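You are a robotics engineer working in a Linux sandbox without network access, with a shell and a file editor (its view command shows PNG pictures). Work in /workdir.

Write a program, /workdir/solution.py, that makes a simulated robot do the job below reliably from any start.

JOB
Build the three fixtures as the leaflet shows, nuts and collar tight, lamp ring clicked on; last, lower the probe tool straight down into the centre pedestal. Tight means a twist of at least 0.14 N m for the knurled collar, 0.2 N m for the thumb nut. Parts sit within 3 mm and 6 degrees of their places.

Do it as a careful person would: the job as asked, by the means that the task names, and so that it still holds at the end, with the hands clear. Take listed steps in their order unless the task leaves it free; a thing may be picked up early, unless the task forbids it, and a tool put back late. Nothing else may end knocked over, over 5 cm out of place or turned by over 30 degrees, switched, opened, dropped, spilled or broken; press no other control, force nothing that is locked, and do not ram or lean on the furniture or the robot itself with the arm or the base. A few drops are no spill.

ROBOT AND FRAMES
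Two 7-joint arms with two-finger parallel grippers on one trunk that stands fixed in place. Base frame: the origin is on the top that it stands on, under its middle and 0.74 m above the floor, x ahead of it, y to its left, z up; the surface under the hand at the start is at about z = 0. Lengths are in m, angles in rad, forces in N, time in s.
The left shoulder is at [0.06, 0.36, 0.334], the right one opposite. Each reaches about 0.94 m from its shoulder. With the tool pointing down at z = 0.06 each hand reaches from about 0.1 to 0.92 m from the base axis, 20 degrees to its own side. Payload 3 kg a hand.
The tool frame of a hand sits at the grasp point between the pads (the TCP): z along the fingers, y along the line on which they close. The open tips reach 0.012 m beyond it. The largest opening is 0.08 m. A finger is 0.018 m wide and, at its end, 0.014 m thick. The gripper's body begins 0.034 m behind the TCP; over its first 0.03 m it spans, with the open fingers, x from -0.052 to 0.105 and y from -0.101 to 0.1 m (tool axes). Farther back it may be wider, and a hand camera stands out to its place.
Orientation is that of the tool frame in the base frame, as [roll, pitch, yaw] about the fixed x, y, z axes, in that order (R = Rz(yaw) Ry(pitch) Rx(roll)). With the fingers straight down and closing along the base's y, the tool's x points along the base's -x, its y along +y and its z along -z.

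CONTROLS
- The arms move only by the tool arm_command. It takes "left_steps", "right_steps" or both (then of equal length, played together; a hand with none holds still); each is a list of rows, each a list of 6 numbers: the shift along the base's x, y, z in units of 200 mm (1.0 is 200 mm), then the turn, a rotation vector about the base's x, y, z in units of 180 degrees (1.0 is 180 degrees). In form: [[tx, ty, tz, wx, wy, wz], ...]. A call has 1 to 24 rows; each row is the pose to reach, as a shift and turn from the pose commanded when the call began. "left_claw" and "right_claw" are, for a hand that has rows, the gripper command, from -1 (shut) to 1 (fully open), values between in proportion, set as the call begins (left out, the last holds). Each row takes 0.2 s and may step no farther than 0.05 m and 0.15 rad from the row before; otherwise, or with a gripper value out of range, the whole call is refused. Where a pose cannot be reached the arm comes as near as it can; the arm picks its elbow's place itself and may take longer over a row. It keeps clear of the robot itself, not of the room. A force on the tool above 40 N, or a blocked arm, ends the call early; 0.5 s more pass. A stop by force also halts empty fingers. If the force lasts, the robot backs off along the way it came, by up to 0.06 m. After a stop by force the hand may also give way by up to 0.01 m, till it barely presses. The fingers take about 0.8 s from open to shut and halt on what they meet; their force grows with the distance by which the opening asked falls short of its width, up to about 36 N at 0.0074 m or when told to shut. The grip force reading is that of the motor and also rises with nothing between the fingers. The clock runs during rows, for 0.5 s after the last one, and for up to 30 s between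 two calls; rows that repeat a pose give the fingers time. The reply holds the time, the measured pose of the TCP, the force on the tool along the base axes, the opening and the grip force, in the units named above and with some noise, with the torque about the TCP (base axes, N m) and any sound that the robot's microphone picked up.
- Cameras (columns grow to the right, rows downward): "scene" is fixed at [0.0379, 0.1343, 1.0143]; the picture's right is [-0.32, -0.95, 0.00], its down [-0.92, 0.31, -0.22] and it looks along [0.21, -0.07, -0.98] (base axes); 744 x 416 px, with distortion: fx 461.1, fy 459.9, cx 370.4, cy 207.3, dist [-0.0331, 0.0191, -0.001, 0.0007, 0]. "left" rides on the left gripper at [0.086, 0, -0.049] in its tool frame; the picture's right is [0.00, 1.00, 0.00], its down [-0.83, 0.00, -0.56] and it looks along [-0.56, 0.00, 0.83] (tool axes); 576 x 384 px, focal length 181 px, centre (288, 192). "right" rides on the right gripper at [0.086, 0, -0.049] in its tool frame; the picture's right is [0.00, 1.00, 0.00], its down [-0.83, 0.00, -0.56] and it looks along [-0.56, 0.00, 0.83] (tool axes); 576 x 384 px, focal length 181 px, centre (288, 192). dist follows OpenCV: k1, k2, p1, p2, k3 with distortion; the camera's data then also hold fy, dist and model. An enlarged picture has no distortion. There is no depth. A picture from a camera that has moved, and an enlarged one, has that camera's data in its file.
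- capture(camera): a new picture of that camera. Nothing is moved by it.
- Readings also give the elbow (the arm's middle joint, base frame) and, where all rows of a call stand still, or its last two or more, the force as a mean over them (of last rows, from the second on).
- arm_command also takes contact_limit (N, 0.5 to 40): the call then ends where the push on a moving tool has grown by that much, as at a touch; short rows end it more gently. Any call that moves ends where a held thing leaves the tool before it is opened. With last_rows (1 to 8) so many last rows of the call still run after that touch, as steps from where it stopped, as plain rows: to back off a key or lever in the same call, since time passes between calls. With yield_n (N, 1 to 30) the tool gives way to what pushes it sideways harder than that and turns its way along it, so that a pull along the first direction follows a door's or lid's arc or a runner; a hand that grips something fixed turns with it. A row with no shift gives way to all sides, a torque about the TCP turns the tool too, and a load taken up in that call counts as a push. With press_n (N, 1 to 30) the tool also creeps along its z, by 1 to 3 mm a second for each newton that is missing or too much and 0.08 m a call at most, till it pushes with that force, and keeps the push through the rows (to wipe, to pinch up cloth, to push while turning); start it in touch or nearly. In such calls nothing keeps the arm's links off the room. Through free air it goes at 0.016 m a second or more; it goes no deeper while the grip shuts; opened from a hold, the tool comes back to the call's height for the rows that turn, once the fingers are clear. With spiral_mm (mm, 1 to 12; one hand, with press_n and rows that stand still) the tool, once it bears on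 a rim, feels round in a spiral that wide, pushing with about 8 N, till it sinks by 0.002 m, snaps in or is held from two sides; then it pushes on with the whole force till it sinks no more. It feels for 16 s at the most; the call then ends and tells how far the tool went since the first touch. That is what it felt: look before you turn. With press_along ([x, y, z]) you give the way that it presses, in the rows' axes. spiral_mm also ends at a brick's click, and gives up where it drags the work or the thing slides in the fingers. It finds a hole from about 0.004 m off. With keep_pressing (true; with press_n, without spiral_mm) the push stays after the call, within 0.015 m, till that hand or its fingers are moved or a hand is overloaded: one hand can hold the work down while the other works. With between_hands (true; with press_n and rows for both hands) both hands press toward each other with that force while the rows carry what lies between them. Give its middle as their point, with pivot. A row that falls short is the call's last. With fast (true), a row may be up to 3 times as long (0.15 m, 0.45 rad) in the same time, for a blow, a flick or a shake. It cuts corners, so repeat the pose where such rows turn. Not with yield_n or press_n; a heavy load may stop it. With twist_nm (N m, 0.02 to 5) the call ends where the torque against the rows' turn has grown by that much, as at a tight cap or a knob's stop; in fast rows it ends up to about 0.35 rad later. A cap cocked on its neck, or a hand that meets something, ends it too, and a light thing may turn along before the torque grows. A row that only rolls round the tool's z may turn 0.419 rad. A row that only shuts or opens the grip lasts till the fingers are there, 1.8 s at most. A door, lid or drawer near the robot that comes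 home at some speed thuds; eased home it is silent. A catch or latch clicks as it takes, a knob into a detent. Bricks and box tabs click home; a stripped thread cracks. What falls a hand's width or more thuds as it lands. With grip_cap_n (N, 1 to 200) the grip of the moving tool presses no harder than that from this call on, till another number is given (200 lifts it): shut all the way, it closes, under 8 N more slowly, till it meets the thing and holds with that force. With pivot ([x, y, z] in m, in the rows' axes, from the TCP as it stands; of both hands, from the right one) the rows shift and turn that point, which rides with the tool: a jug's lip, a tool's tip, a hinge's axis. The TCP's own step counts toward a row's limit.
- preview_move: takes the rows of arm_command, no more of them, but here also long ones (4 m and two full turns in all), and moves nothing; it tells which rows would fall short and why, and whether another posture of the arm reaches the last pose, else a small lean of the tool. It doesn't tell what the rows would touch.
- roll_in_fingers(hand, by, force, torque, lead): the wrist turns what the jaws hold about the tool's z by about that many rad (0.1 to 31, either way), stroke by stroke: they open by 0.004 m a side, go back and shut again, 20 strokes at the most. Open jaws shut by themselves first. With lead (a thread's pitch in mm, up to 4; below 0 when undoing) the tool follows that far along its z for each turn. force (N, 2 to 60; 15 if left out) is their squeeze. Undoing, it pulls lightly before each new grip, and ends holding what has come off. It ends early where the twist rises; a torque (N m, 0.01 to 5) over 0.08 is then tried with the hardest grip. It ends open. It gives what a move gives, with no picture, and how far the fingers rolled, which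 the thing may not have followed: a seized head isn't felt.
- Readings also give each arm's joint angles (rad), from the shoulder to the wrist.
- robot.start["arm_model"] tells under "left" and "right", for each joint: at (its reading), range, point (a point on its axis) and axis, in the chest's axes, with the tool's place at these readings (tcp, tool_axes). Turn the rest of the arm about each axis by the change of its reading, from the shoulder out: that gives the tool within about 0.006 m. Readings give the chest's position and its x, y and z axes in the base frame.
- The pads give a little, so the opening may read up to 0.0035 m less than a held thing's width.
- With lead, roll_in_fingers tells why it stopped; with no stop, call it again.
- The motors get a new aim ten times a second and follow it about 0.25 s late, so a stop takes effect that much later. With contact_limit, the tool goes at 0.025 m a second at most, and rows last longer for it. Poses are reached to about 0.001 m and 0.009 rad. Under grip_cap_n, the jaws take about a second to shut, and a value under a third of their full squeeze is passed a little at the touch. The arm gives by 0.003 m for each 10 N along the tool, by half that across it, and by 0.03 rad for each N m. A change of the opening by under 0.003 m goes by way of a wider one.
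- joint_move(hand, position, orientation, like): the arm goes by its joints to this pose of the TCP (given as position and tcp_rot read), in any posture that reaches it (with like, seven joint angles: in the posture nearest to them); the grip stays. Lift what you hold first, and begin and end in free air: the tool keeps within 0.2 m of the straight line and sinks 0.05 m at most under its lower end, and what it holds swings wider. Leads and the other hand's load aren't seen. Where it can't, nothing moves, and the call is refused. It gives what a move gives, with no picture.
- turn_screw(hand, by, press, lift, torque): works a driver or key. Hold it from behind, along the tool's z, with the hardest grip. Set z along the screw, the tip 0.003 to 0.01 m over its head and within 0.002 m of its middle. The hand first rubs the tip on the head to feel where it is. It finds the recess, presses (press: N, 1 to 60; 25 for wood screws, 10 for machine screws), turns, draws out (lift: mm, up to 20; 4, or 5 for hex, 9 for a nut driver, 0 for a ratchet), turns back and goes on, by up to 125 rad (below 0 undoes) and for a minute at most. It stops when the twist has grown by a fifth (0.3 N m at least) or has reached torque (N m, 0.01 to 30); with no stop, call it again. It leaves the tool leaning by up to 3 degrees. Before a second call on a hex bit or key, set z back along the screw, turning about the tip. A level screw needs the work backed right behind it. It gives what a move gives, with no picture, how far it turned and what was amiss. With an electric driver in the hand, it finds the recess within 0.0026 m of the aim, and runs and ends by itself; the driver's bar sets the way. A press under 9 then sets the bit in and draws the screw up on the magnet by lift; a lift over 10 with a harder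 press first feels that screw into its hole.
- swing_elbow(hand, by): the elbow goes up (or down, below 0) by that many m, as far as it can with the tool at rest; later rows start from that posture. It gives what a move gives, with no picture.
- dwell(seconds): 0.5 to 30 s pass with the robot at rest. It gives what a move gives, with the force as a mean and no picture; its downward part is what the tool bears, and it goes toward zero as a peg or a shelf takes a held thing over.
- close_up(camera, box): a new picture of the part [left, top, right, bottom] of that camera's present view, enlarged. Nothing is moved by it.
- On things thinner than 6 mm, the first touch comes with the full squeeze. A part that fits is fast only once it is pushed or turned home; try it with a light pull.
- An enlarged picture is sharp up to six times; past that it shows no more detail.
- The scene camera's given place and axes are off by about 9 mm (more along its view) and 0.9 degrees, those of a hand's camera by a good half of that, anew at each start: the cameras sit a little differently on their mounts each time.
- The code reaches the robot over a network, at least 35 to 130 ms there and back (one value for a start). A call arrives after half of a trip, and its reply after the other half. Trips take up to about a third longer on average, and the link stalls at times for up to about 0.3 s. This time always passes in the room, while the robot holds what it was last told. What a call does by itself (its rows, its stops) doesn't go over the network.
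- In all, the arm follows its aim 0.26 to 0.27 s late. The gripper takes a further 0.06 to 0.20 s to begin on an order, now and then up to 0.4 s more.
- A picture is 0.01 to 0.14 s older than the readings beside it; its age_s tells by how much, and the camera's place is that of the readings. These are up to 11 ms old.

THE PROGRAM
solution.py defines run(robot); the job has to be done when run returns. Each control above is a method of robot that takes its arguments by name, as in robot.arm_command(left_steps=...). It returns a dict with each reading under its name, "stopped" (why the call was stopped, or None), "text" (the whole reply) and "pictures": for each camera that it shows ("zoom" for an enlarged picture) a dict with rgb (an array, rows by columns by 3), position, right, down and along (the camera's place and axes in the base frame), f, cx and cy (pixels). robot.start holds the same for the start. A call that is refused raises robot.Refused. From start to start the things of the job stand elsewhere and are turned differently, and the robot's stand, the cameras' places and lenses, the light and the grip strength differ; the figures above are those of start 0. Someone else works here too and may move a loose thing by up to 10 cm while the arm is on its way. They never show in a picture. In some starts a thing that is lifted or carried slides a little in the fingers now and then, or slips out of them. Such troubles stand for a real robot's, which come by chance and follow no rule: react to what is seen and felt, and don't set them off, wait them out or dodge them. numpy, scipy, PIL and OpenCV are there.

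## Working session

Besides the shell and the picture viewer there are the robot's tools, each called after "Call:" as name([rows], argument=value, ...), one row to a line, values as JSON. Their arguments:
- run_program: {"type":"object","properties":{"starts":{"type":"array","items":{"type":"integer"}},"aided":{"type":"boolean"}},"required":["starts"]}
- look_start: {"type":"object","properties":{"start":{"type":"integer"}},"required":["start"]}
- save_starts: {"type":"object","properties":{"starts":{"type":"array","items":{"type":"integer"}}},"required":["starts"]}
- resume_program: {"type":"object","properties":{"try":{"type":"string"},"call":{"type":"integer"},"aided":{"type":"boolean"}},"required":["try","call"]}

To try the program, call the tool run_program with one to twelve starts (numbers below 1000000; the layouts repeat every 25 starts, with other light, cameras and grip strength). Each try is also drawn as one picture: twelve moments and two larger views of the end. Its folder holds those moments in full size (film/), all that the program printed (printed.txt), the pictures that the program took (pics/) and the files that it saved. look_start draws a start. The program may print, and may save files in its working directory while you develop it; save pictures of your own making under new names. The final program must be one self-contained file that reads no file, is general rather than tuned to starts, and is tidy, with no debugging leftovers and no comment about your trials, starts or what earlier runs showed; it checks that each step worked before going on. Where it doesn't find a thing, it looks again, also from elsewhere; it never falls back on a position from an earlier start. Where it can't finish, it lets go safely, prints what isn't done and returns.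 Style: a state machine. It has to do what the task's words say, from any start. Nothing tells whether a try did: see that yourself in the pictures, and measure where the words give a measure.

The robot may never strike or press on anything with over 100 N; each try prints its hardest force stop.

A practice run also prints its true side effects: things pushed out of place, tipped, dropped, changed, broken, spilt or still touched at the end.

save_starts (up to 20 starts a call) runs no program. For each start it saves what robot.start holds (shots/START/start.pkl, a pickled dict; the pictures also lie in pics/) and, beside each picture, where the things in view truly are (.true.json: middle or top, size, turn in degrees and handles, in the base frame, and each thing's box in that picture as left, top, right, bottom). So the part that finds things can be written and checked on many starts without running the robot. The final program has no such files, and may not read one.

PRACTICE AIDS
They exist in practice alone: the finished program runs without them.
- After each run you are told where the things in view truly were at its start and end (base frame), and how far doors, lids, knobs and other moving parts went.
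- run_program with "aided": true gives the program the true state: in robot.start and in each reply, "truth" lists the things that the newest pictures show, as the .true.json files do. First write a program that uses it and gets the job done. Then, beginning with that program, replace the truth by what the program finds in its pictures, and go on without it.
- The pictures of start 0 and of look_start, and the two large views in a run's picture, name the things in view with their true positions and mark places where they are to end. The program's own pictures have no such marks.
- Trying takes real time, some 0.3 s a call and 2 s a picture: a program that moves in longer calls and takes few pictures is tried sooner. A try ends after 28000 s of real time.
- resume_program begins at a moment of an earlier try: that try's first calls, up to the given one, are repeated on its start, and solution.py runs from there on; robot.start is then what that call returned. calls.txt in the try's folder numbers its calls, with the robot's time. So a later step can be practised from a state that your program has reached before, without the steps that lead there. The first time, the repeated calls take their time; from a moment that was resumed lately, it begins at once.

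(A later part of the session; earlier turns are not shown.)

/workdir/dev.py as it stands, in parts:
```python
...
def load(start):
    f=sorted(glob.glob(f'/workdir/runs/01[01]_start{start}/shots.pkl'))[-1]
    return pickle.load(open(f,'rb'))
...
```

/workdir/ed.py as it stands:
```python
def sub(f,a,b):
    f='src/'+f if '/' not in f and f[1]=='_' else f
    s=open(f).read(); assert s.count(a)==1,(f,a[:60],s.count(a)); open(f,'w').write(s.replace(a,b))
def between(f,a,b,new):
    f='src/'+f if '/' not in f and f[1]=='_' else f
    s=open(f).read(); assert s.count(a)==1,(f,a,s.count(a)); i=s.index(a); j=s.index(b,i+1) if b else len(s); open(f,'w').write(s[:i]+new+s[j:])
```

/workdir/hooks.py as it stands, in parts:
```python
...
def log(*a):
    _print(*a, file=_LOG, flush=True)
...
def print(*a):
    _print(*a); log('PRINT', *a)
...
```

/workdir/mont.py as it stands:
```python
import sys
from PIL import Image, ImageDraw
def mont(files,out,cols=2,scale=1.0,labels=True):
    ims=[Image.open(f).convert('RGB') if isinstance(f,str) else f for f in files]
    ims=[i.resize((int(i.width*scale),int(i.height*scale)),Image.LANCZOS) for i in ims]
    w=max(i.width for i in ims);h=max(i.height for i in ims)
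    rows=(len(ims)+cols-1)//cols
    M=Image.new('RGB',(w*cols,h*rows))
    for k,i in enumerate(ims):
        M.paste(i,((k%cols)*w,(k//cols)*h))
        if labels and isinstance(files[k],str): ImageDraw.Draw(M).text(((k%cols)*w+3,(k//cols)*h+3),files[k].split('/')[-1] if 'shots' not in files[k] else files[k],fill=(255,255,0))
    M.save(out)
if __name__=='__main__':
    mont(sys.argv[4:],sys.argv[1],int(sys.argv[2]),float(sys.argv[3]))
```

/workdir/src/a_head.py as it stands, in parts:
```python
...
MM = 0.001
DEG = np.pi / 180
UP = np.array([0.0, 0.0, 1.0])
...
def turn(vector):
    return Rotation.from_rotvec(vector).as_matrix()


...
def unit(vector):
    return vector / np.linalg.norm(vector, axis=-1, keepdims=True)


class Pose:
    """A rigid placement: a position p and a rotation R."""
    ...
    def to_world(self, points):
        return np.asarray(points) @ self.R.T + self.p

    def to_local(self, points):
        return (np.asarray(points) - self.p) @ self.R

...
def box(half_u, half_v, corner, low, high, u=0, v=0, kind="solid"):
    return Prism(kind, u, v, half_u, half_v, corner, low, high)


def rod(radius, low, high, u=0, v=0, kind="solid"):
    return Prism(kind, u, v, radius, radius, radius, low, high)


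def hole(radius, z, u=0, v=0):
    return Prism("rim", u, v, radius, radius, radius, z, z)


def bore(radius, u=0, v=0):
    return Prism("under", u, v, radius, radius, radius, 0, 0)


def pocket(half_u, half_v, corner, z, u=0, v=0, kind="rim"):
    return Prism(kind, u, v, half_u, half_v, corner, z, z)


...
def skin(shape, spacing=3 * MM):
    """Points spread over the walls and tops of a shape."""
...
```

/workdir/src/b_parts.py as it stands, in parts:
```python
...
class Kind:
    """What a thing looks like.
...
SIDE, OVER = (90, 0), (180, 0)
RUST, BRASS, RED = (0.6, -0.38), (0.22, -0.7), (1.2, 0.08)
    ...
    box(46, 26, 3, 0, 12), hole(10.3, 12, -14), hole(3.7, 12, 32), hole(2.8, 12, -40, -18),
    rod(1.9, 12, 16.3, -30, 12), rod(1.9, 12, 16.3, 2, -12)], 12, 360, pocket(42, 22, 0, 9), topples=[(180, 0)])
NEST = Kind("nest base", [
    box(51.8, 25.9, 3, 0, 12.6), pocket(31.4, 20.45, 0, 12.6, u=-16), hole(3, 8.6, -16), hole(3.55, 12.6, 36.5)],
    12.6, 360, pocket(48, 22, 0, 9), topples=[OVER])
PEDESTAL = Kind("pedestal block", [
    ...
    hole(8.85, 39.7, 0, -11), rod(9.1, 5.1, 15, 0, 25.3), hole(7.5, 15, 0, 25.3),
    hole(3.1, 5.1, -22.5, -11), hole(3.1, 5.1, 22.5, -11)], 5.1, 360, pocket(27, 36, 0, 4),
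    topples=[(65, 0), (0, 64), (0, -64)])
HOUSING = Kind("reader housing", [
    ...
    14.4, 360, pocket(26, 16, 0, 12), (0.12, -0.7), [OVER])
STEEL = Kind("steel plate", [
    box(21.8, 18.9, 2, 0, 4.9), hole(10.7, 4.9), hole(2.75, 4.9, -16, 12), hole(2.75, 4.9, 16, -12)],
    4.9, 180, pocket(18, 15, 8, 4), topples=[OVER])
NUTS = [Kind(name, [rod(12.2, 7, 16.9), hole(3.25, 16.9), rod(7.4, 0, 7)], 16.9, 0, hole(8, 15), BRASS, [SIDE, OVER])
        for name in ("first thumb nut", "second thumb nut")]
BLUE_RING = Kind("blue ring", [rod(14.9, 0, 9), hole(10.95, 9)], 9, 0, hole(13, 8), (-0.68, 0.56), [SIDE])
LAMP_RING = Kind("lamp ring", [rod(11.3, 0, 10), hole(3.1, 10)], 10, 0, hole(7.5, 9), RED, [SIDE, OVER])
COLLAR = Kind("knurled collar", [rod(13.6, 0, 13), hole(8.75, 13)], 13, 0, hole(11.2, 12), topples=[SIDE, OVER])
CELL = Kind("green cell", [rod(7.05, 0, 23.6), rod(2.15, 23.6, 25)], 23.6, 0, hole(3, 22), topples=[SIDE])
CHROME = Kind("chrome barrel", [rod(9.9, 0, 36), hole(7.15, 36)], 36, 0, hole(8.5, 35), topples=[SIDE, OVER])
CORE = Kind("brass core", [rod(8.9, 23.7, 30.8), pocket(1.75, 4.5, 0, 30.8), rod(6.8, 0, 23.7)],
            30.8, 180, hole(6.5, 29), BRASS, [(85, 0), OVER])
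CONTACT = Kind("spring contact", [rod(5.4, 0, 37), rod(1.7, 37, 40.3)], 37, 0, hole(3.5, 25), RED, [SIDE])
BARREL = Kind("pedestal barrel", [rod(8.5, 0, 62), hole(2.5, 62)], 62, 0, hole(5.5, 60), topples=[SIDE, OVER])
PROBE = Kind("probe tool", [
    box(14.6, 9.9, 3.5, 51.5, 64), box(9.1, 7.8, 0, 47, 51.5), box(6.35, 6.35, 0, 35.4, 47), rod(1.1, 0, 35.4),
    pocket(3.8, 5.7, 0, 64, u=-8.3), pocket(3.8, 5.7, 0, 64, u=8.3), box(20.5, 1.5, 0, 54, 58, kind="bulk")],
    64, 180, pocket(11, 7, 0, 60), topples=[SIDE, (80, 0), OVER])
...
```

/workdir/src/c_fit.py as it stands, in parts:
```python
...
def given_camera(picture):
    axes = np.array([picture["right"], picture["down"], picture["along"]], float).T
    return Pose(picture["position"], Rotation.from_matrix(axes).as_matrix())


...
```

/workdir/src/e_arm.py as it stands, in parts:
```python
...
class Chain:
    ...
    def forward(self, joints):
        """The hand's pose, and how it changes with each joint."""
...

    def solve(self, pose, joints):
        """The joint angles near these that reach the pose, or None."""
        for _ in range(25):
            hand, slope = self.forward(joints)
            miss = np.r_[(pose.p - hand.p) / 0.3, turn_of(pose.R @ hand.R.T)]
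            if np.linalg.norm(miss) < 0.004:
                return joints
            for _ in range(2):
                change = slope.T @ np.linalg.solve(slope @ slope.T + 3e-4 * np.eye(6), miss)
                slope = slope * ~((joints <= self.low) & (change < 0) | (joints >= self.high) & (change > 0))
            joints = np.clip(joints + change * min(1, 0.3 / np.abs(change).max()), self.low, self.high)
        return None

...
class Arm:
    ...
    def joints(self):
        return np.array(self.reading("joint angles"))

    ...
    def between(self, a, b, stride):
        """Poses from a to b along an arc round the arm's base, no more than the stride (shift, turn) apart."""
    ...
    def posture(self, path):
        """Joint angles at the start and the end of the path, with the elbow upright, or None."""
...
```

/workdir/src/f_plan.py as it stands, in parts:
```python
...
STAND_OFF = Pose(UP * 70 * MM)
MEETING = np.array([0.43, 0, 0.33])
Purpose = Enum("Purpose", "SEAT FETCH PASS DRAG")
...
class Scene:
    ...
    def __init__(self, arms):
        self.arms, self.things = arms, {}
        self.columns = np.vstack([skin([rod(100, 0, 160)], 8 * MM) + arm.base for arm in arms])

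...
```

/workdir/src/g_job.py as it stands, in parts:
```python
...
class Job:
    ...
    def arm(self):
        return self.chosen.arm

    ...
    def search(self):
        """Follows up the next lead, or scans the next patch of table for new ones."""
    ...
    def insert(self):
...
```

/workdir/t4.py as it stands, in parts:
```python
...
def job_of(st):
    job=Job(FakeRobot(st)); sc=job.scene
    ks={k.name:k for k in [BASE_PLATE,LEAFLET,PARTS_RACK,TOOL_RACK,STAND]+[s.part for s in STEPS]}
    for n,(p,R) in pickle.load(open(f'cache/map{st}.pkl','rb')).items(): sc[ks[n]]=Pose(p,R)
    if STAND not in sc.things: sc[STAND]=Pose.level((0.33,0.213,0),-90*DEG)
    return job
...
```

View /workdir/v/a.png

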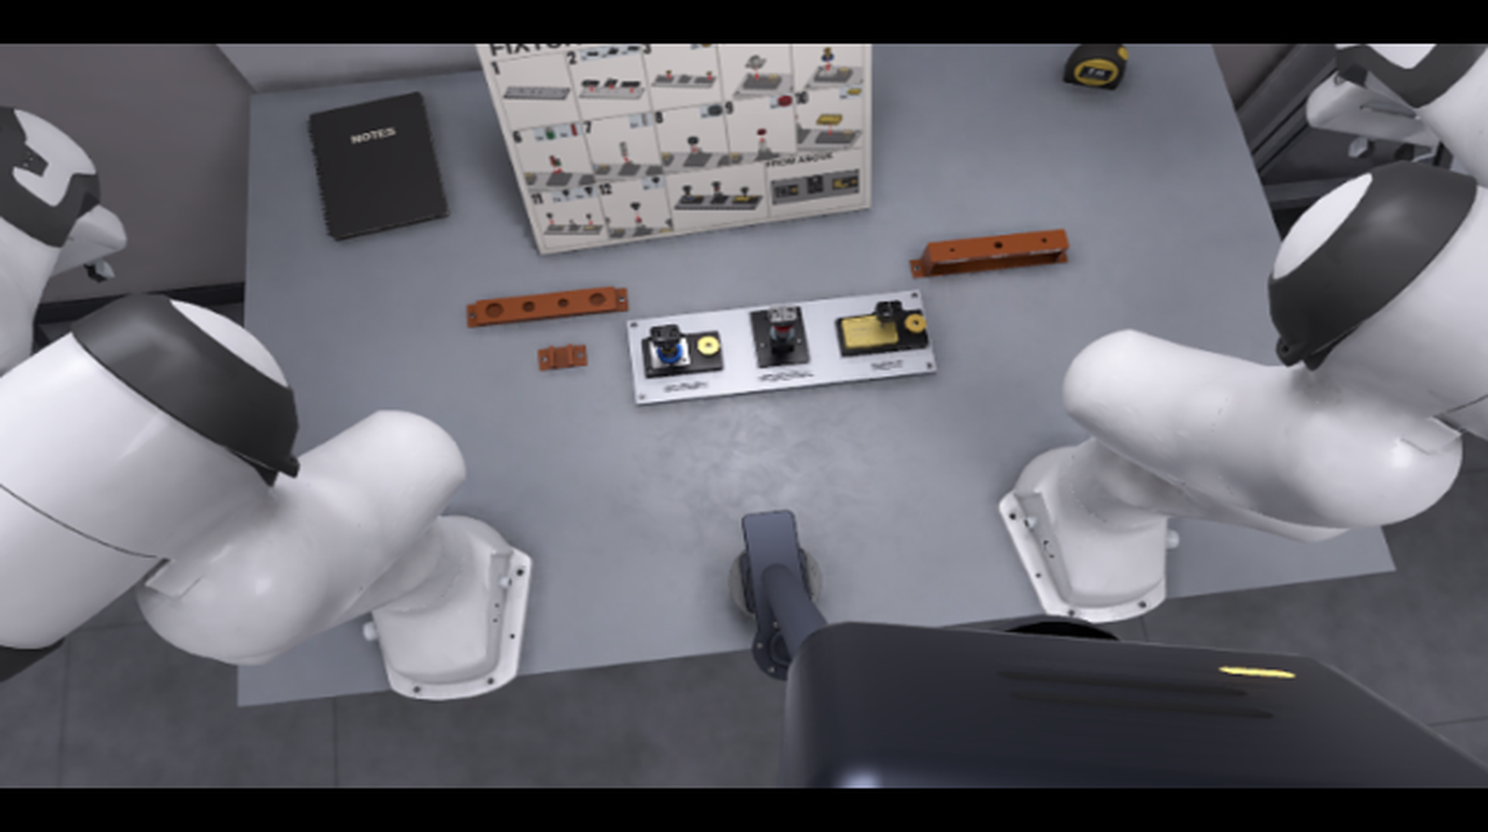

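```bash
cd /workdir && python3 - <<'EOF'
from dev import *
import json
out=[]
for f in sorted(glob.glob('runs/03[12]_start*/pics/*.json')):
    if 'true' in f: continue
    d=json.load(open(f))
    if not out and False: print(d)
    if 'position' not in d: continue
    cam=given_camera(d); q=cam.to_local(np.array([[0.04,0,0.0],[0.04,0,0.2]]))
    if (q[:,2]>0.05).all() and d['f']<420:
        px=np.array([d['cx'],d['cy']])+d['f']*q[:,:2]/q[:,2:]
        if (px>20).all() and (px<[556,364]).all(): out.append((f,px.round().tolist(),cam.p))
print(len(out)); 
for o in out[:8]: print(o)
for st in (0,1,2,3,4,5):
    f=glob.glob(f'shots/{st}/pics/*scene.json'); print(json.load(open(f[0]))['position'])
mont([sorted(glob.glob(f'shots/{st}/pics/*scene.png'))[0] for st in (0,1,2,5)],'v/a.png',2)
EOF
```

```text
1
('runs/032_start4/pics/000_scene.json', [[387.0, 297.0], [390.0, 284.0]], array([-0.12,  0.05,  1.1 ]))
[0.0379, 0.1343, 1.0143]
[-0.0503, 0.034, 1.0551]
[0.0593, 0.6615, 0.7755]
[-0.0872, 0.0325, 1.0925]
[-0.1194, 0.0494, 1.0957]
[0.0913, -0.7813, 0.7305]
```

View /workdir/v/a.png

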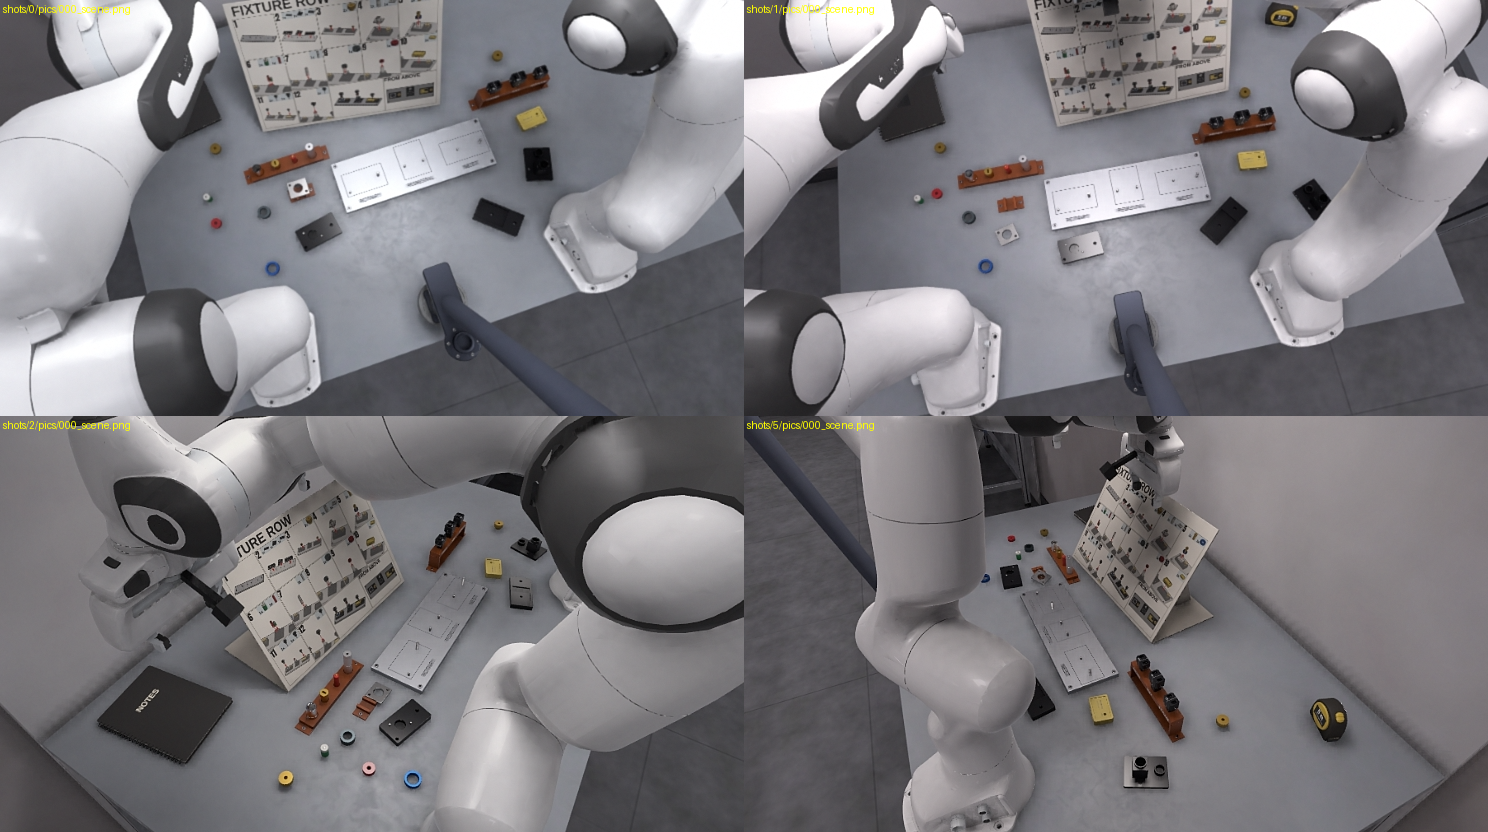

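```bash
cd /workdir && python3 - <<'EOF'
from dev import *
import json
def ray(st,px):
    d=json.load(open(glob.glob(f'shots/{st}/pics/*scene.json')[0])); c=given_camera(d)
    return c.p, unit(c.R@np.r_[(np.array(px)-[d['cx'],d['cy']])/d['f'],1])
def tri(*rs):
    A=sum(np.eye(3)-np.outer(d,d) for p,d in rs); b=sum((np.eye(3)-np.outer(d,d))@p for p,d in rs); return np.linalg.solve(A,b)
print(tri(ray(0,(435,265)),ray(1,(384,293)))*1000)
for st,px in ((0,(440,305)),(1,(390,335))):
    p,d=ray(st,px); print((p-d*p[2]/d[2])*1000)
print(tri(ray(0,(461,343)),ray(1,(396,378)))*1000)
# table corners
for st,px in ((1,(1464-744,303)),(1,(838-744,165)),(2,(45,748-416)),(5,(1443-744,778-416)),(0,(128,205))):
    p,d=ray(st,px); print('corner',(p-d*p[2]/d[2])*1000)
for st,px,n in ((2,(165,715-416),'notes'),(5,(1329-744,722-416),'tape'),(1,(1282-744,18),'tape')):
    p,d=ray(st,px); print(n,(p-d*(p[2]-.01)/d[2])*1000)
EOF
cat t4.py
```

```text
[ 81.89 -20.72  59.62]
[  2.1 -11.7   0. ]
[ -0.11 -17.79   0.  ]
[-80.18 -11.86  73.66]
corner [ -70.48 -726.7     0.  ]
corner [511.91 586.26   0.  ]
corner [779.77 608.03   0.  ]
corner [ 795.35 -694.59    0.  ]
corner [434.43 577.9    0.  ]
notes [641.16 449.67  10.  ]
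tape [ 692.33 -519.42   10.  ]
tape [ 704.53 -555.18   10.  ]
from dev import *
import time,sys
class FakeRobot:
    def __init__(s,st): s.start=pickle.load(open(f'shots/{st}/start.pkl','rb'))
_old=open('t4old.py').read() if os.path.exists('t4old.py') else ''
def job_of(st):
    job=Job(FakeRobot(st)); sc=job.scene
    ks={k.name:k for k in [BASE_PLATE,LEAFLET,PARTS_RACK,TOOL_RACK,STAND]+[s.part for s in STEPS]}
    for n,(p,R) in pickle.load(open(f'cache/map{st}.pkl','rb')).items(): sc[ks[n]]=Pose(p,R)
    if STAND not in sc.things: sc[STAND]=Pose.level((0.33,0.213,0),-90*DEG)
    return job
if __name__=='__main__':
  cv2.setNumThreads(1)
  for st in map(int,sys.argv[1:]):
    job=job_of(st); sc=job.scene; out=[]; t0=time.time()
    for job.done,step in enumerate(STEPS):
        s=step.part.name[:6]; t1=time.time()
        for k in range(4):
            pose=sc[step.part]; r=job.plan(); p=job.chosen
            if r is not State.APPROACH: s+=' %s(%.0f,%.0f)'%(r.name,*pose.p[:2]*1000); break
            if p.purpose is Purpose.SEAT:
                g=[room(x*p.grip.pose,p.grip.width+CLEARANCE,sc.obstacles(step.part))*1000 for x in(pose,p.goal)]
                s+=' %s'%(p.arm.hand[0].upper())+(' gap%.0f/%.0f'%tuple(g) if min(g)<5 else ''); break
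            s+=' %s-%s%.0f'%(p.purpose.name.lower(),p.arm.hand[0],p.grip.pose.tilt/DEG)+(str(((p.goal.p-pose.p)[:2]*1000).round()) if p.purpose is Purpose.DRAG else ''); sc[step.part]=p.goal
        sc[step.part]=Pose.level((sc[step.host]*step.seat).p,-90*DEG); (len(s)>9 or time.time()-t1>4) and out.append(s+' %.0fs'%(time.time()-t1))
    print(st,'; '.join(out),'%.0fs'%(time.time()-t0),flush=True)
```

```bash
cd /workdir && python3 - <<'EOF'
from ed import *
f='src/b_parts.py'
sub(f,'''    rod(1.9, 12, 16.3, -30, 12), rod(1.9, 12, 16.3, 2, -12)], 12, 360, pocket(42, 22, 0, 9), topples=[(180, 0)])''',
'''    rod(1.9, 12, 16.3, -30, 12), rod(1.9, 12, 16.3, 2, -12), bore(3.4, 32), bore(2.85, -40, -18)],
    12, 360, pocket(42, 22, 0, 9), topples=[OVER])''')
sub(f,'''    box(51.8, 25.9, 3, 0, 12.6), pocket(31.4, 20.45, 0, 12.6, u=-16), hole(3, 8.6, -16), hole(3.55, 12.6, 36.5)],
    12.6, 360''','''    box(51.7, 25.8, 3, 0, 12.5), pocket(31.4, 20.45, 0, 12.6, u=-16), hole(3, 8.6, -16), hole(3.55, 12.6, 36.5),
    bore(3.45, -16), bore(3.3, 36.5)], 12.6, 360''')
sub(f,'''    hole(3.1, 5.1, -22.5, -11), hole(3.1, 5.1, 22.5, -11)], 5.1, 360, pocket(27, 36, 0, 4),
    topples=''','''    hole(3.1, 5.1, -22.5, -11), hole(3.1, 5.1, 22.5, -11), bore(3.1, -22.5, -11), bore(3.1, 22.5, -11)],
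    5.1, 360, pocket(27, 36, 0, 4), topples=''')
between(f,'STEEL = Kind(','PROBE = Kind(','''STEEL = Kind("steel plate", [
    box(21.8, 18.85, 2, 0, 4.9), hole(10.85, 4.9), hole(2.8, 4.9, -16, 12), hole(2.8, 4.9, 16, -12),
    bore(10.85), bore(2.8, -16, 12), bore(2.8, 16, -12)], 4.9, 180, pocket(18, 15, 8, 4), topples=[OVER])
NUTS = [Kind(name, [rod(12.2, 7, 16.9), hole(3.25, 16.9), rod(7.45, 0, 7), bore(4.2)], 16.9, 0, hole(8, 15), BRASS, [SIDE, OVER])
        for name in ("first thumb nut", "second thumb nut")]
BLUE_RING = Kind("blue ring", [rod(14.9, 0, 9), hole(11, 9), bore(11)], 9, 0, hole(13, 8), (-0.68, 0.56), [SIDE])
LAMP_RING = Kind("lamp ring", [rod(11.3, 0.1, 9.3), hole(3.15, 9.5), bore(9.6)], 9.5, 0, hole(7.5, 9), RED, [SIDE, OVER])
COLLAR = Kind("knurled collar", [rod(13.65, 0, 13), hole(8.8, 13), bore(11.2)], 13, 0, hole(11.2, 12), topples=[SIDE, OVER])
CELL = Kind("green cell", [rod(7.1, 17.5, 23.4), rod(2.1, 23.4, 24.8), rod(7.1, 0.4, 17.5), bore(6.6)],
            23.4, 0, hole(3, 22), topples=[SIDE])
CHROME = Kind("chrome barrel", [rod(9.9, 12.3, 35.3), hole(8.2, 36), hole(7.15, 35.2), rod(9.9, 1, 12.3), bore(9)],
              36, 0, hole(8.5, 35), topples=[SIDE, OVER])
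CORE = Kind("brass core", [rod(8.9, 23.6, 30.8), pocket(1.75, 4.5, 0, 30.8), rod(6.85, 0.9, 23.6), bore(6.1)],
            30.8, 180, hole(6.5, 29), BRASS, [(85, 0), OVER])
CONTACT = Kind("spring contact", [rod(5.4, 0.9, 36.7), rod(1.75, 36.7, 40.1), bore(4.6)], 37, 0, hole(3.5, 25), RED, [SIDE])
BARREL = Kind("pedestal barrel", [rod(8.55, 0, 61.8), hole(2.4, 62), bore(5.85)], 62, 0, hole(5.5, 60), topples=[SIDE, OVER])
''')
sub('src/f_plan.py','''np.vstack([skin([rod(100, 0, 160)], 8 * MM) + arm.base for arm in arms])''','''skin([rod(100, 0, 160, *arm.base[:2] / MM) for arm in arms] + MAST, 8 * MM)''')
sub('src/f_plan.py','''MEETING = np.array([0.43, 0, 0.33])''','''MAST = [box(85, 35, 10, 0, 80), rod(35, 80, 400, u=-20)]
MEETING = np.array([0.43, 0, 0.33])''')
sub('src/e_arm.py','''    def solve(self, pose, joints):''','''    def wrist(self, hand, joints):
        """Where the forearm ends, for this pose of the hand."""
        return hand.to_world(turn(UP * (joints[6] - self.at[6])) @ self.hand.to_local(self.points[5]))

    def solve(self, pose, joints):''')
EOF
cat > t7.py <<'EOF'
from t4 import *
job=job_of(3); L,R=job.arms
c=L.chain
print(c.points*1000, c.hand.to_local(c.points[4:])*1000)
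q=c.at+np.array([.1,.2,.1,-.2,.3,.4,.9]); link=Pose()
for Rm,p in zip(turn(c.axes*(q-c.at)[:,None])[:5],c.points): link=link*Pose(p-Rm@p,Rm)
print(link.to_world(c.points[5])*1000,c.wrist(c.forward(q)[0],q)*1000)
for tilt in (45,65,90):
  for x,z in ((0.17,0.09),(0.17,0.15),(0.24,0.15),(0.31,0.17),(0.42,0.1),(0.42,0.16)):
    for head in (-30,0,30):
        out=''
        for roll in range(-180,180,45):
            pose=Pose((x,0,z),turn(UP*head*DEG)@turn([-tilt*DEG,0,0])@turn(UP*roll*DEG))
            r=L.posture([pose*Pose(UP*0.07),pose])
            out+=(' -------' if r is None else ' %.1f/%3.0f'%(np.minimum(np.array(r)-L.chain.low,L.chain.high-np.array(r)).min(),c.wrist(pose,r[1])[2]*1000))
        if out.count('-------')<8: print(tilt,x,z,'%3d'%head,out)
EOF
python3 t7.py
```

```text
[[ 60.  360.  334.1]
 [ 60.  360.  334.1]
 [-20.5 359.  639.7]
 [ 59.3 358.8 660.7]
 [424.4 358.5 515.9]
 [424.4 358.5 515.9]
 [512.4 358.5 408.9]] [[-88.02   0.01 206.99]
 [-88.02   0.01 206.99]
 [ -0.01   0.   100.  ]]
[480.36 272.5  509.38] [576.07 175.71 487.37]
45 0.17 0.09 -30  ------- 0.1/260 0.1/294 0.1/213 0.1/179 0.1/260 0.1/294 -------
45 0.17 0.15 -30  ------- 0.0/333 0.0/347 0.0/260 0.0/246 0.0/333 0.0/347 -------
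45 0.24 0.15 -30  ------- 0.2/335 0.2/345 0.2/258 0.2/248 0.2/335 0.2/345 -------
45 0.31 0.17 -30  ------- 0.4/359 0.4/362 0.4/274 0.4/271 0.4/359 0.4/362 -------
45 0.31 0.17   0  ------- 0.2/357 0.2/364 0.2/276 0.2/269 0.2/357 ------- -------
45 0.42 0.1 -30  ------- 0.4/284 0.7/296 0.7/209 0.7/197 0.7/284 0.7/296 -------
45 0.42 0.1   0  ------- 0.3/282 0.5/297 0.5/211 0.5/195 0.5/282 0.5/297 -------
45 0.42 0.1  30  ------- 0.1/272 0.3/303 0.3/221 0.3/190 0.3/272 ------- -------
45 0.42 0.16 -30  ------- 0.5/350 0.7/351 0.7/263 0.7/262 0.7/350 0.7/351 -------
45 0.42 0.16   0  ------- 0.4/351 0.4/349 0.4/261 0.4/263 0.4/351 0.4/349 -------
45 0.42 0.16  30  ------- 0.3/347 0.5/353 0.5/265 0.5/260 0.5/347 ------- -------
65 0.17 0.09 -30  ------- ------- 0.1/256 0.1/164 0.1/ 99 0.1/191 0.1/256 -------
65 0.17 0.15 -30  ------- 0.0/263 0.1/313 0.1/212 0.1/162 0.1/263 0.1/313 -------
65 0.24 0.15 -30  ------- 0.1/267 0.2/311 0.2/208 0.2/164 0.2/267 0.2/311 -------
65 0.31 0.17 -30  ------- 0.2/295 0.4/328 0.4/220 0.4/187 0.4/295 0.4/328 -------
65 0.31 0.17   0  ------- 0.1/286 0.1/332 0.1/229 0.1/183 0.1/286 ------- -------
65 0.42 0.1 -30  ------- 0.2/223 0.8/259 0.8/152 0.8/116 0.8/223 0.8/259 -------
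65 0.42 0.1   0  ------- 0.0/214 0.4/263 0.4/161 0.4/112 0.4/214 0.4/263 -------
65 0.42 0.1  30  ------- ------- 0.1/265 0.1/169 0.1/110 0.1/206 ------- -------
65 0.42 0.16 -30  ------- 0.3/290 0.7/315 0.7/205 0.7/180 0.7/290 0.7/315 -------
65 0.42 0.16   0  ------- 0.2/284 0.4/318 0.4/211 0.4/177 0.4/284 0.4/318 -------
65 0.42 0.16  30  ------- ------- 0.2/323 0.2/223 0.2/172 0.2/272 ------- -------
90 0.17 0.09 -30  ------- ------- 0.3/178 0.3/ 94 0.3/  2 0.3/ 87 0.3/178 -------
90 0.17 0.15 -30  ------- ------- 0.2/238 0.2/142 0.2/ 62 0.2/158 0.2/238 -------
90 0.24 0.15 -30  ------- ------- 0.4/237 0.4/136 0.4/ 63 0.4/164 0.4/237 -------
90 0.31 0.17 -30  ------- 0.0/196 0.5/255 0.5/146 0.5/ 85 0.5/194 0.5/255 -------
90 0.31 0.17   0  ------- ------- 0.1/257 0.1/155 0.1/ 83 0.1/185 ------- -------
90 0.42 0.1 -30  ------- 0.0/128 0.8/183 0.9/ 72 0.9/ 17 0.9/128 0.9/183 -------
90 0.42 0.1   0  ------- 0.0/131 0.5/187 0.5/ 87 0.5/ 13 0.5/113 0.5/187 -------
90 0.42 0.1  30  ------- ------- 0.0/187 0.0/ 87 0.0/ 13 0.0/113 ------- -------
90 0.42 0.16 -30  ------- 0.1/194 0.8/241 0.8/126 0.8/ 79 0.8/194 0.8/241 -------
90 0.42 0.16   0  ------- 0.0/191 0.4/245 0.4/138 0.4/ 75 0.4/182 0.4/245 -------
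90 0.42 0.16  30  ------- ------- 0.0/246 0.0/142 0.0/ 74 0.0/178 ------- -------
```

```bash
cd /workdir && sed -i 's/turn(UP \* (joints\[6\] - self.at\[6\]))/turn(self.hand.R.T @ self.axes[6] * (self.at[6] - joints[6]))/' src/e_arm.py && sed -i 's/((0.17,0.09),(0.17,0.15),(0.24,0.15),(0.31,0.17),(0.42,0.1),(0.42,0.16))/((0.18,0.09),(0.42,0.1))/; s/for head in (-30,0,30)/for head in (-45,-30,-15,0,15)/' t7.py && python3 t7.py | tail -n +11; python3 - <<'EOF'
import sys; sys.path.insert(0,'/workdir')
import os; os.chdir('/workdir')
from t4 import *
job=job_of(3); 
for a in job.arms: print(a.chain.at, a.chain.axes[6], a.chain.low,a.chain.high)
EOF
```

```text
45 0.18 0.09 -45  ------- 0.1/293 0.2/293 0.2/293 0.2/293 0.2/293 0.2/293 -------
45 0.18 0.09 -30  ------- 0.1/294 0.1/294 0.1/294 0.1/294 0.1/294 0.1/294 -------
45 0.18 0.09 -15  ------- 0.0/295 0.1/295 0.1/295 0.1/295 0.1/295 ------- -------
45 0.42 0.1 -45  ------- 0.3/297 0.8/297 0.8/297 0.8/297 0.8/297 0.8/297 0.6/297
45 0.42 0.1 -30  ------- 0.4/296 0.7/296 0.7/296 0.7/296 0.7/296 0.7/296 -------
45 0.42 0.1 -15  ------- 0.4/296 0.6/296 0.6/296 0.6/296 0.6/296 0.6/296 -------
45 0.42 0.1   0  ------- 0.3/297 0.5/297 0.5/297 0.5/297 0.5/297 0.5/297 -------
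45 0.42 0.1  15  ------- 0.2/300 0.4/300 0.4/300 0.4/300 0.4/300 ------- -------
65 0.18 0.09 -45  ------- ------- 0.3/255 0.3/255 0.3/255 0.3/255 0.3/255 -------
65 0.18 0.09 -30  ------- ------- 0.2/256 0.2/256 0.2/256 0.2/256 0.2/256 -------
65 0.18 0.09 -15  ------- ------- 0.0/256 0.0/256 0.0/256 0.0/256 ------- -------
65 0.42 0.1 -45  ------- 0.2/258 0.9/258 0.9/258 0.9/258 0.9/258 0.9/258 0.8/258
65 0.42 0.1 -30  ------- 0.2/259 0.8/259 0.8/259 0.8/259 0.8/259 0.8/259 -------
65 0.42 0.1 -15  ------- 0.1/261 0.6/261 0.6/261 0.6/261 0.6/261 0.6/261 -------
65 0.42 0.1   0  ------- 0.0/263 0.4/263 0.4/263 0.4/263 0.4/263 0.4/263 -------
65 0.42 0.1  15  ------- 0.0/264 0.3/264 0.3/264 0.3/264 0.3/264 ------- -------
90 0.18 0.09 -45  ------- ------- 0.5/178 0.5/178 0.5/178 0.5/178 0.5/178 -------
90 0.18 0.09 -30  ------- ------- 0.3/178 0.3/178 0.3/178 0.3/178 0.3/178 -------
90 0.18 0.09 -15  ------- ------- 0.2/178 0.2/178 0.2/178 0.2/178 ------- -------
90 0.42 0.1 -45  ------- 0.1/181 0.9/181 0.9/181 0.9/181 0.9/181 0.9/181 0.8/181
90 0.42 0.1 -30  ------- 0.0/183 0.8/183 0.9/183 0.9/183 0.9/183 0.9/183 -------
90 0.42 0.1 -15  ------- 0.0/182 0.7/186 0.7/186 0.7/186 0.7/186 0.7/186 -------
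90 0.42 0.1   0  ------- 0.0/182 0.5/187 0.5/187 0.5/187 0.5/187 0.5/187 -------
90 0.42 0.1  15  ------- 0.0/183 0.4/188 0.4/188 0.4/188 0.4/188 ------- -------
[-0.01 -0.26  0.01  2.42  0.    0.98 -0.  ] [0. 0. 1.] [-2.84 -1.71 -2.84  0.12 -2.84 -0.56 -3.63] [2.84 1.71 2.84 3.02 2.84 3.1  2.06]
[ 0.35  0.11  0.09  2.06 -0.01  0.97  0.45] [ 0.  0. -1.] [-2.84 -1.71 -2.84  0.12 -2.84 -0.56 -3.63] [2.84 1.71 2.84 3.02 2.84 3.1  2.06]
```

```bash
cd /workdir && python3 - <<'EOF'
from ed import *
between('src/e_arm.py','    def wrist(self','    def solve(self','')
EOF
grep -l "slipped" runs/*/printed.txt | while read f; do d=$(dirname $f); echo "== $d: $(tr '\n' ';' < $f | cut -c1-400)"; done; for s in 3 4; do ./lq runs/032_start$s "S" 400 | grep -E "INSPECT|SEARCH|PRINT|40N|spiral|slid.*|roll_in|press_n" | grep -v slid | cut -c1-200 | head -50; done
```

```text
== runs/029_start0: first thumb nut: it slipped out of the fingers;first thumb nut: the fingers did not close on it;first thumb nut: the fingers did not close on it;first thumb nut: the fingers did not close on it;first thumb nut: the fingers did not close on it;first thumb nut: the fingers did not close on it;first thumb nut: the fingers did not close on it;first thumb nut: the fingers did not close on it;first thum
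== runs/029_start1: pedestal block: the fingers met something on their way down;pedestal block: the fingers met something on their way down;first thumb nut: it is not firmly in its place;first thumb nut: it slipped out of the fingers;first thumb nut: it slipped out of the fingers;first thumb nut: it slipped out of the fingers;first thumb nut: it slipped out of the fingers;first thumb nut: it slipped out of the finger
== runs/029_start5: first thumb nut: it is not firmly in its place;first thumb nut: it slipped out of the fingers;first thumb nut: it slipped out of the fingers;first thumb nut: it slipped out of the fingers;first thumb nut: it slipped out of the fingers;first thumb nut: it slipped out of the fingers;first thumb nut: it slipped out of the fingers;first thumb nut: it slipped out of the fingers;first thumb nut: the way
== runs/031_start0: nest base: it slipped out of the fingers;nest base: it is not where it was left;nest base: it slipped out of the fingers;nest base: the way was blocked;first thumb nut: it is not firmly in its place;second thumb nut: it slipped out of the fingers;steel plate: it is not where it was left;steel plate: it slipped out of the fingers;reader housing: the way was blocked;reader housing: the way was block
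== runs/031_start5: nest base: it is not where it was;nest base: it is not where it was left;nest base: it is not where it was left;steel plate: it is not where it was;steel plate: it is not where it was left;steel plate: it slipped out of the fingers;Stopped at the steel plate: there is no way to grip it.;Not done: steel plate, brass core, blue ring, spring contact, green cell, pedestal barrel, knurled collar, lamp 
== runs/031_start7: rotary base: it is not where it was;nest base: the fingers met something on their way to it;nest base: it is not where it was left;second thumb nut: it slipped out of the fingers;second thumb nut: it slipped out of the fingers;Stopped at the second thumb nut: it was not found.;Not done: second thumb nut, chrome barrel, steel plate, brass core, blue ring, spring contact, green cell, pedestal barrel
  *#220 t370 l19  {press_n: 4, press_along: [0, 0, -1], twist_nm: 0.2} -> (309.8 36.0 50.5 y170.0 t0.1) o23.9 F[3.8, 1.4, 2.3] 
  *#223 t414 l0 roll_in_fingers {by: 10, force: 20, torque: 0.3, lead: 1.0} -> (309.9 36.2 42.4 y136.5 t0.3) o38.5 F[-1.1, -0.7, 0.1] fingers rolled: 10.001 | strokes: 5
  *#225 t456 l0 roll_in_fingers {by: 10, force: 20, torque: 0.3, lead: 1.0} -> (309.9 36.4 44.1 y103.1 t0.1) o38.3 F[-0.7, -0.2, -0.2] fingers rolled: 10.001 | strokes: 4
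  *#227 t507 l0 roll_in_fingers {by: 10, force: 20, torque: 0.3, lead: 1.0} -> (310.2 36.1 45.2 y-110.1 t0.6) o38.3 F[-0.2, 0.3, 0.0] fingers rolled: 10.001 | strokes: 5
  *#229 t553 l0 roll_in_fingers {by: 10, force: 20, torque: 0.3, lead: 1.0} -> (310.3 36.0 45.1 y-143.0 t0.4) o39.1 F[-0.1, 0.4, 0.7] fingers rolled: 10.001 | strokes: 5
  *#231 t600 l0 roll_in_fingers {by: 10, force: 20, torque: 0.3, lead: 1.0} -> (310.0 35.9 48.1 y-175.7 t0.5) o37.6 F[0.3, 0.0, 0.0] fingers rolled: 10.001 | strokes: 5
  *#233 t630 l0 roll_in_fingers {by: 10, force: 20, torque: 0.3, lead: 1.0} -> (310.0 36.1 47.2 y156.2 t0.2) o37.4 F[0.1, -0.5, 0.2] fingers rolled: 3.508 | strokes: 4 | stopped: the twist at the wris
PRINT second thumb nut: it is not where it was
S68 #263 SEARCH second thumb nut 
S69 #274 SEARCH second thumb nut 
S70 #274 INSPECT second thumb nut 
  *#299 t754 l19  {press_n: 4, press_along: [0, 0, -1], twist_nm: 0.2} -> (309.2 -208.5 53.2 y140.0 t0.1) o23.7 F[-2.1, 5.6, 1.1] 
  *#302 t799 l0 roll_in_fingers {by: 10, force: 20, torque: 0.3, lead: 1.0} -> (310.2 -209.3 47.5 y106.9 t0.6) o38.9 F[0.5, 0.0, 0.3] fingers rolled: 10.001 | strokes: 4
  *#304 t840 l0 roll_in_fingers {by: 10, force: 20, torque: 0.3, lead: 1.0} -> (310.2 -208.6 46.9 y73.9 t0.7) o37.8 F[-0.1, 0.3, 0.3] fingers rolled: 10.001 | strokes: 4
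  *#306 t892 l0 roll_in_fingers {by: 10, force: 20, torque: 0.3, lead: 1.0} -> (309.9 -209.2 47.2 y-139.4 t0.2) o37.8 F[-0.5, -0.8, 0.0] fingers rolled: 10.001 | strokes: 5
  *#308 t934 l0 roll_in_fingers {by: 10, force: 20, torque: 0.3, lead: 1.0} -> (309.9 -208.8 48.1 y106.1 t0.1) o37.5 F[0.1, -0.8, -0.6] fingers rolled: 8.203 | strokes: 5 | stopped: the twist at the w
  *#346 t988 l3  {press_n: 10, press_along: [0, 0, -1], spiral_mm: 2} -> (309.0 81.9 49.0 y-60.2 t0.5) o19.1 F[-0.7, 0.5, 2.5] the left: [-0.0006, 0.0002, -0.0069] | SANK
S92 #349 INSPECT steel plate 
  *#627 t1432 r12  {press_n: 4, press_along: [0, 0, -1], twist_nm: 0.14} -> (310.0 -49.6 67.8 y-49.1 t0.2) o26.4 F[-1.0, -1.1, 3.2] 
  *#630 t1476 r0 roll_in_fingers {by: 10, force: 20, torque: 0.21, lead: 1.0} -> (309.6 -49.5 63.1 y-81.8 t0.7) o41.8 F[0.1, -0.2, -0.1] fingers rolled: 10.001 | strokes: 4
  *#632 t1525 r0 roll_in_fingers {by: 10, force: 20, torque: 0.21, lead: 1.0} -> (310.0 -50.0 63.3 y105.0 t0.7) o41.9 F[-0.5, -0.3, 0.0] fingers rolled: 6.946 | strokes: 5 | stopped: the twist at the 
  *#821 t1819 r3  {press_n: 10, press_along: [0, 0, -1], spiral_mm: 2} -> (313.6 -172.3 90.3 y88.7 t0.6) o20.2 F[-0.7, -2.1, 9.0] the right: [-0.0012, 0.0012, 0.0]
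  *#228 t389 l19  {press_n: 4, press_along: [0, 0, -1], twist_nm: 0.2} -> (309.9 35.8 50.7 y169.9 t0.1) o23.6 F[-3.8, 0.6, 5.3] 
  *#231 t432 l0 roll_in_fingers {by: 10, force: 20, torque: 0.3, lead: 1.0} -> (310.0 35.9 42.7 y137.1 t0.3) o38.5 F[0.1, 0.5, 0.4] fingers rolled: 10.001 | strokes: 5
  *#233 t473 l0 roll_in_fingers {by: 10, force: 20, torque: 0.3, lead: 1.0} -> (309.8 36.4 44.1 y103.8 t0.8) o38.1 F[0.5, -0.5, -0.7] fingers rolled: 10.001 | strokes: 4
  *#235 t522 l0 roll_in_fingers {by: 10, force: 20, torque: 0.3, lead: 1.0} -> (309.8 35.9 44.1 y-109.5 t0.7) o37.8 F[-0.7, -0.4, -0.2] fingers rolled: 10.001 | strokes: 5
  *#237 t564 l0 roll_in_fingers {by: 10, force: 20, torque: 0.3, lead: 1.0} -> (309.8 36.2 47.0 y158.4 t0.1) o37.8 F[-0.4, 0.0, -0.3] fingers rolled: 7.906 | strokes: 5 | stopped: the twist at the wri
  *#276 t623 l19  {press_n: 4, press_along: [0, 0, -1], twist_nm: 0.2} -> (310.6 -209.5 53.2 y139.9 t0.4) o23.7 F[3.2, -1.3, 0.4] 
  *#279 t665 l0 roll_in_fingers {by: 10, force: 20, torque: 0.3, lead: 1.0} -> (310.0 -208.6 45.3 y106.4 t0.4) o38.5 F[-0.1, 0.2, 0.1] fingers rolled: 10.001 | strokes: 4
  *#281 t706 l0 roll_in_fingers {by: 10, force: 20, torque: 0.3, lead: 1.0} -> (310.0 -208.6 46.2 y73.1 t0.2) o38.1 F[-0.9, 0.5, 0.0] fingers rolled: 10.001 | strokes: 4
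  *#283 t755 l0 roll_in_fingers {by: 10, force: 20, torque: 0.3, lead: 1.0} -> (310.3 -208.8 46.9 y-139.8 t0.6) o38.1 F[-0.9, -0.7, -0.7] fingers rolled: 10.001 | strokes: 5
  *#285 t795 l0 roll_in_fingers {by: 10, force: 20, torque: 0.3, lead: 1.0} -> (309.2 -209.4 48.0 y-153.8 t0.0) o38.6 F[0.7, -1.5, -0.8] fingers rolled: 6.423 | strokes: 5 | stopped: the twist at the 
  *#323 t862 l3  {press_n: 10, press_along: [0, 0, -1], spiral_mm: 2} -> (309.3 81.7 48.0 y-60.5 t0.6) o19.4 F[3.2, 7.1, 5.7] the left: [-0.0003, -0.0005, -0.0003]
S87 #326 INSPECT steel plate 
  *#369 t954 r3  {press_n: 10, press_along: [0, 0, -1], spiral_mm: 2} -> (309.8 80.9 37.0 y89.0 t0.4) o36.9 F[0.1, 4.7, 1.1] the right: [-0.0005, -0.0004, 0.0001]
  *#622 t1337 r14  {press_n: 4, press_along: [0, 0, -1], twist_nm: 0.14} -> (310.7 -50.1 67.6 y-48.9 t0.2) o27.3 F[-0.2, -3.6, 1.7] 
  *#625 t1379 r0 roll_in_fingers {by: 10, force: 20, torque: 0.21, lead: 1.0} -> (309.6 -49.7 63.0 y-81.9 t0.1) o42.3 F[0.4, -0.2, -0.2] fingers rolled: 10.001 | strokes: 4
  *#627 t1427 r0 roll_in_fingers {by: 10, force: 20, torque: 0.21, lead: 1.0} -> (310.0 -50.6 63.5 y96.4 t0.3) o43.1 F[0.2, 0.3, 0.1] fingers rolled: 6.946 | strokes: 5 | stopped: the twist at the wri
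  *#819 t1710 r3  {press_n: 10, press_along: [0, 0, -1], spiral_mm: 2} -> (314.1 -173.5 89.5 y90.0 t0.5) o20.3 F[0.2, -0.9, 0.5] the right: [-0.0014, -0.0016, -0.0108] | SANK
```

```bash
cd /workdir && python3 - <<'EOF'
import re,numpy as np
last={};t0=0;out=[];state=''
for l in open('runs/032_start4/log.txt'):
    if l.startswith('S'): state=l.split()[2]+' '+l.split()[3]
    m=re.search(r'#(\d+) t(\d+) ([lr])\d+ (\w*).*-> \((\S+) (\S+) (\S+) .* q\[([^]]*)\]',l)
    if not m: continue
    t=int(m[2]);p=np.array([float(m[k]) for k in(5,6,7)]);q=np.array(eval(m[8]))
    if m[4]=='joint_move' and m[3] in last and 'CARRY' in state: out.append((np.linalg.norm(p-last[m[3]][0]).round(),np.abs(q-last[m[3]][1]).max().round(1),t-t0,state,last[m[3]][0][2],p[2]))
    last[m[3]]=(p,q);t0=t
for o in out[:14]: print(*o)
EOF
grep joint_move runs/032_start4/calls.txt | sed -n 1,3p | cut -c1-300; grep -n "slipped" -B6 runs/031_start7/log.txt | cut -c1-200; grep -n "slipped" -B3 runs/031_start[05]/log.txt | cut -c1-220 | sed 's/runs.031_//; s/ F\[.*q\[[^]]*\]//'
```

```text
202.0 1.0 2 CARRY rotary 38.2 121.1
263.0 1.0 2 CARRY rotary 121.1 329.9
328.0 1.6 3 CARRY rotary 280.1 265.4
277.0 1.6 3 CARRY rotary 265.4 330.0
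1.0 1.6 3 CARRY rotary 329.9 329.7
109.0 1.1 3 CARRY rotary 329.8 424.2
346.0 0.8 3 CARRY rotary 424.1 339.9
304.0 0.7 2 CARRY rotary 339.9 280.3
208.0 1.0 2 CARRY rotary 330.3 141.9
118.0 0.9 2 CARRY rotary 141.9 67.8
215.0 0.6 2 CARRY pedestal 126.7 126.9
209.0 0.9 2 CARRY pedestal 114.1 161.4
297.0 0.9 2 CARRY pedestal 161.4 338.8
327.0 1.6 4 CARRY pedestal 280.0 265.5
13 19.4 s joint_move
26 41.5 s joint_move
39 94.2 s joint_move
445-   #322 t933 r2   -> (474.7 -382.8 48.2 y-0.1 t25.3) o23.7 F[-0.6, 0.7, -0.8] T[0.0, 0.02, 0.01] q[-0.1,0.4,0.0,2.3,-0.0,0.8,-0.0] 
446-   #323 t934 r0 joint_move  -> (444.1 -197.8 48.6 y25.6 t25.1) o15.5 F[0.1, -0.3, 0.0] T[0.03, 0.01, -0.01] q[0.4,0.4,0.0,2.3,-0.0,0.8,-0.0] 
447-   #324 preview ok
448-  *#325 t935 r3   -> (441.2 -200.3 40.9 y25.6 t25.2) o0.0 F[0.1, 0.1, -0.4] T[0.05, -0.03, 0.0] q[0.4,0.4,0.0,2.3,-0.0,0.8,-0.0] stop row 3: the held thing left the tool
449-S94 #325 RECOVER second thumb nut real 1339 
450-   #326 t936 r3   -> (459.9 -193.7 85.8 y25.4 t25.4) o0.0 F[-0.6, 0.0, 0.1] T[-0.01, -0.01, 0.0] q[0.4,0.3,0.0,2.3,-0.0,1.0,-0.0] 
451:PRINT second thumb nut: it slipped out of the fingers
--
495-   #364 t1024 r1   -> (359.9 -640.0 280.0 y-20.0 t0.0) o32.3 F[-0.7, -0.7, -0.3] T[0.0, -0.03, -0.01] q[-0.7,-0.3,-0.0,2.6,-0.0,0.9,-0.4] 
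496-S103 #364 CARRY second thumb nut real 1450 
497-   #365 t1027 l0 joint_move  -> (384.3 -99.1 201.4 y-113.1 t28.3) o23.8 F[0.6, 0.1, -0.7] T[0.01, 0.02, 0.02] q[1.0,0.2,-0.1,2.2,0.8,0.7,-1.7] 
498-  *#366 t1030 l0 joint_move  -> (351.5 -155.6 135.6 y-85.7 t12.9) o0.0 F[-0.5, -1.0, -0.8] T[-0.02, -0.04, 0.02] q[1.1,0.4,-0.1,2.2,0.4,0.4,-0.8] heard: thud | stopped: the held thing left the too
499-S104 #366 RECOVER second thumb nut real 1458 
500-   #367 t1031 l3   -> (354.4 -144.1 180.3 y-85.6 t13.2) o0.0 F[-0.9, -0.6, 0.1] T[-0.01, 0.01, 0.01] q[1.1,0.3,-0.1,2.2,0.3,0.5,-0.7] 
501:PRINT second thumb nut: it slipped out of the fingers
start0/log.txt-151-  *#108 t213 l0 joint_move  -> (210.1 -157.8 56.3 y-117.9 t0.3) o0.0 stopped: the held thing left the tool
start0/log.txt-152-S35 #108 RECOVER nest base real 442 
start0/log.txt-153-   #109 t214 l3   -> (204.3 -158.9 101.7 y-118.7 t0.1) o0.0 
start0/log.txt:154:PRINT nest base: it slipped out of the fingers
--
start0/log.txt-291-  *#218 t451 l3   -> (309.1 -137.8 68.4 y-89.9 t0.0) o0.2 stop row 3: the held thing left the tool
start0/log.txt-292-S56 #218 RECOVER nest base real 740 
start0/log.txt-293-   #219 t453 l3   -> (307.8 -137.9 113.8 y-89.9 t0.0) o0.2 
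start0/log.txt:294:PRINT nest base: it slipped out of the fingers
--
start0/log.txt-514-  *#387 t1200 r0 joint_move  -> (462.3 -99.2 252.0 y110.9 t15.5) o0.0 heard: thud | stopped: the held thing left the too
start0/log.txt-515-S103 #387 RECOVER second thumb nut real 1532 
start0/log.txt-516-   #388 t1202 r3   -> (459.9 -90.3 295.8 y110.2 t15.5) o0.0 
start0/log.txt:517:PRINT second thumb nut: it slipped out of the fingers
--
start0/log.txt-772-  *#585 t1796 l3   -> (310.1 81.4 81.2 y-89.8 t0.0) o0.0 stop row 1: the held thing left the tool
start0/log.txt-773-S158 #585 RECOVER steel plate real 2259 
start0/log.txt-774-   #586 t1797 l3   -> (310.0 80.9 126.5 y-89.8 t0.0) o0.0 
start0/log.txt:775:PRINT steel plate: it slipped out of the fingers
--
start5/log.txt-670-  *#501 t1408 l3   -> (310.4 82.0 80.8 y-89.8 t0.1) o0.0 stop row 1: the held thing left the tool
start5/log.txt-671-S141 #501 RECOVER steel plate real 1758 
start5/log.txt-672-   #502 t1410 l3   -> (310.3 82.2 125.7 y-89.8 t0.1) o0.0 
start5/log.txt:673:PRINT steel plate: it slipped out of the fingers
```

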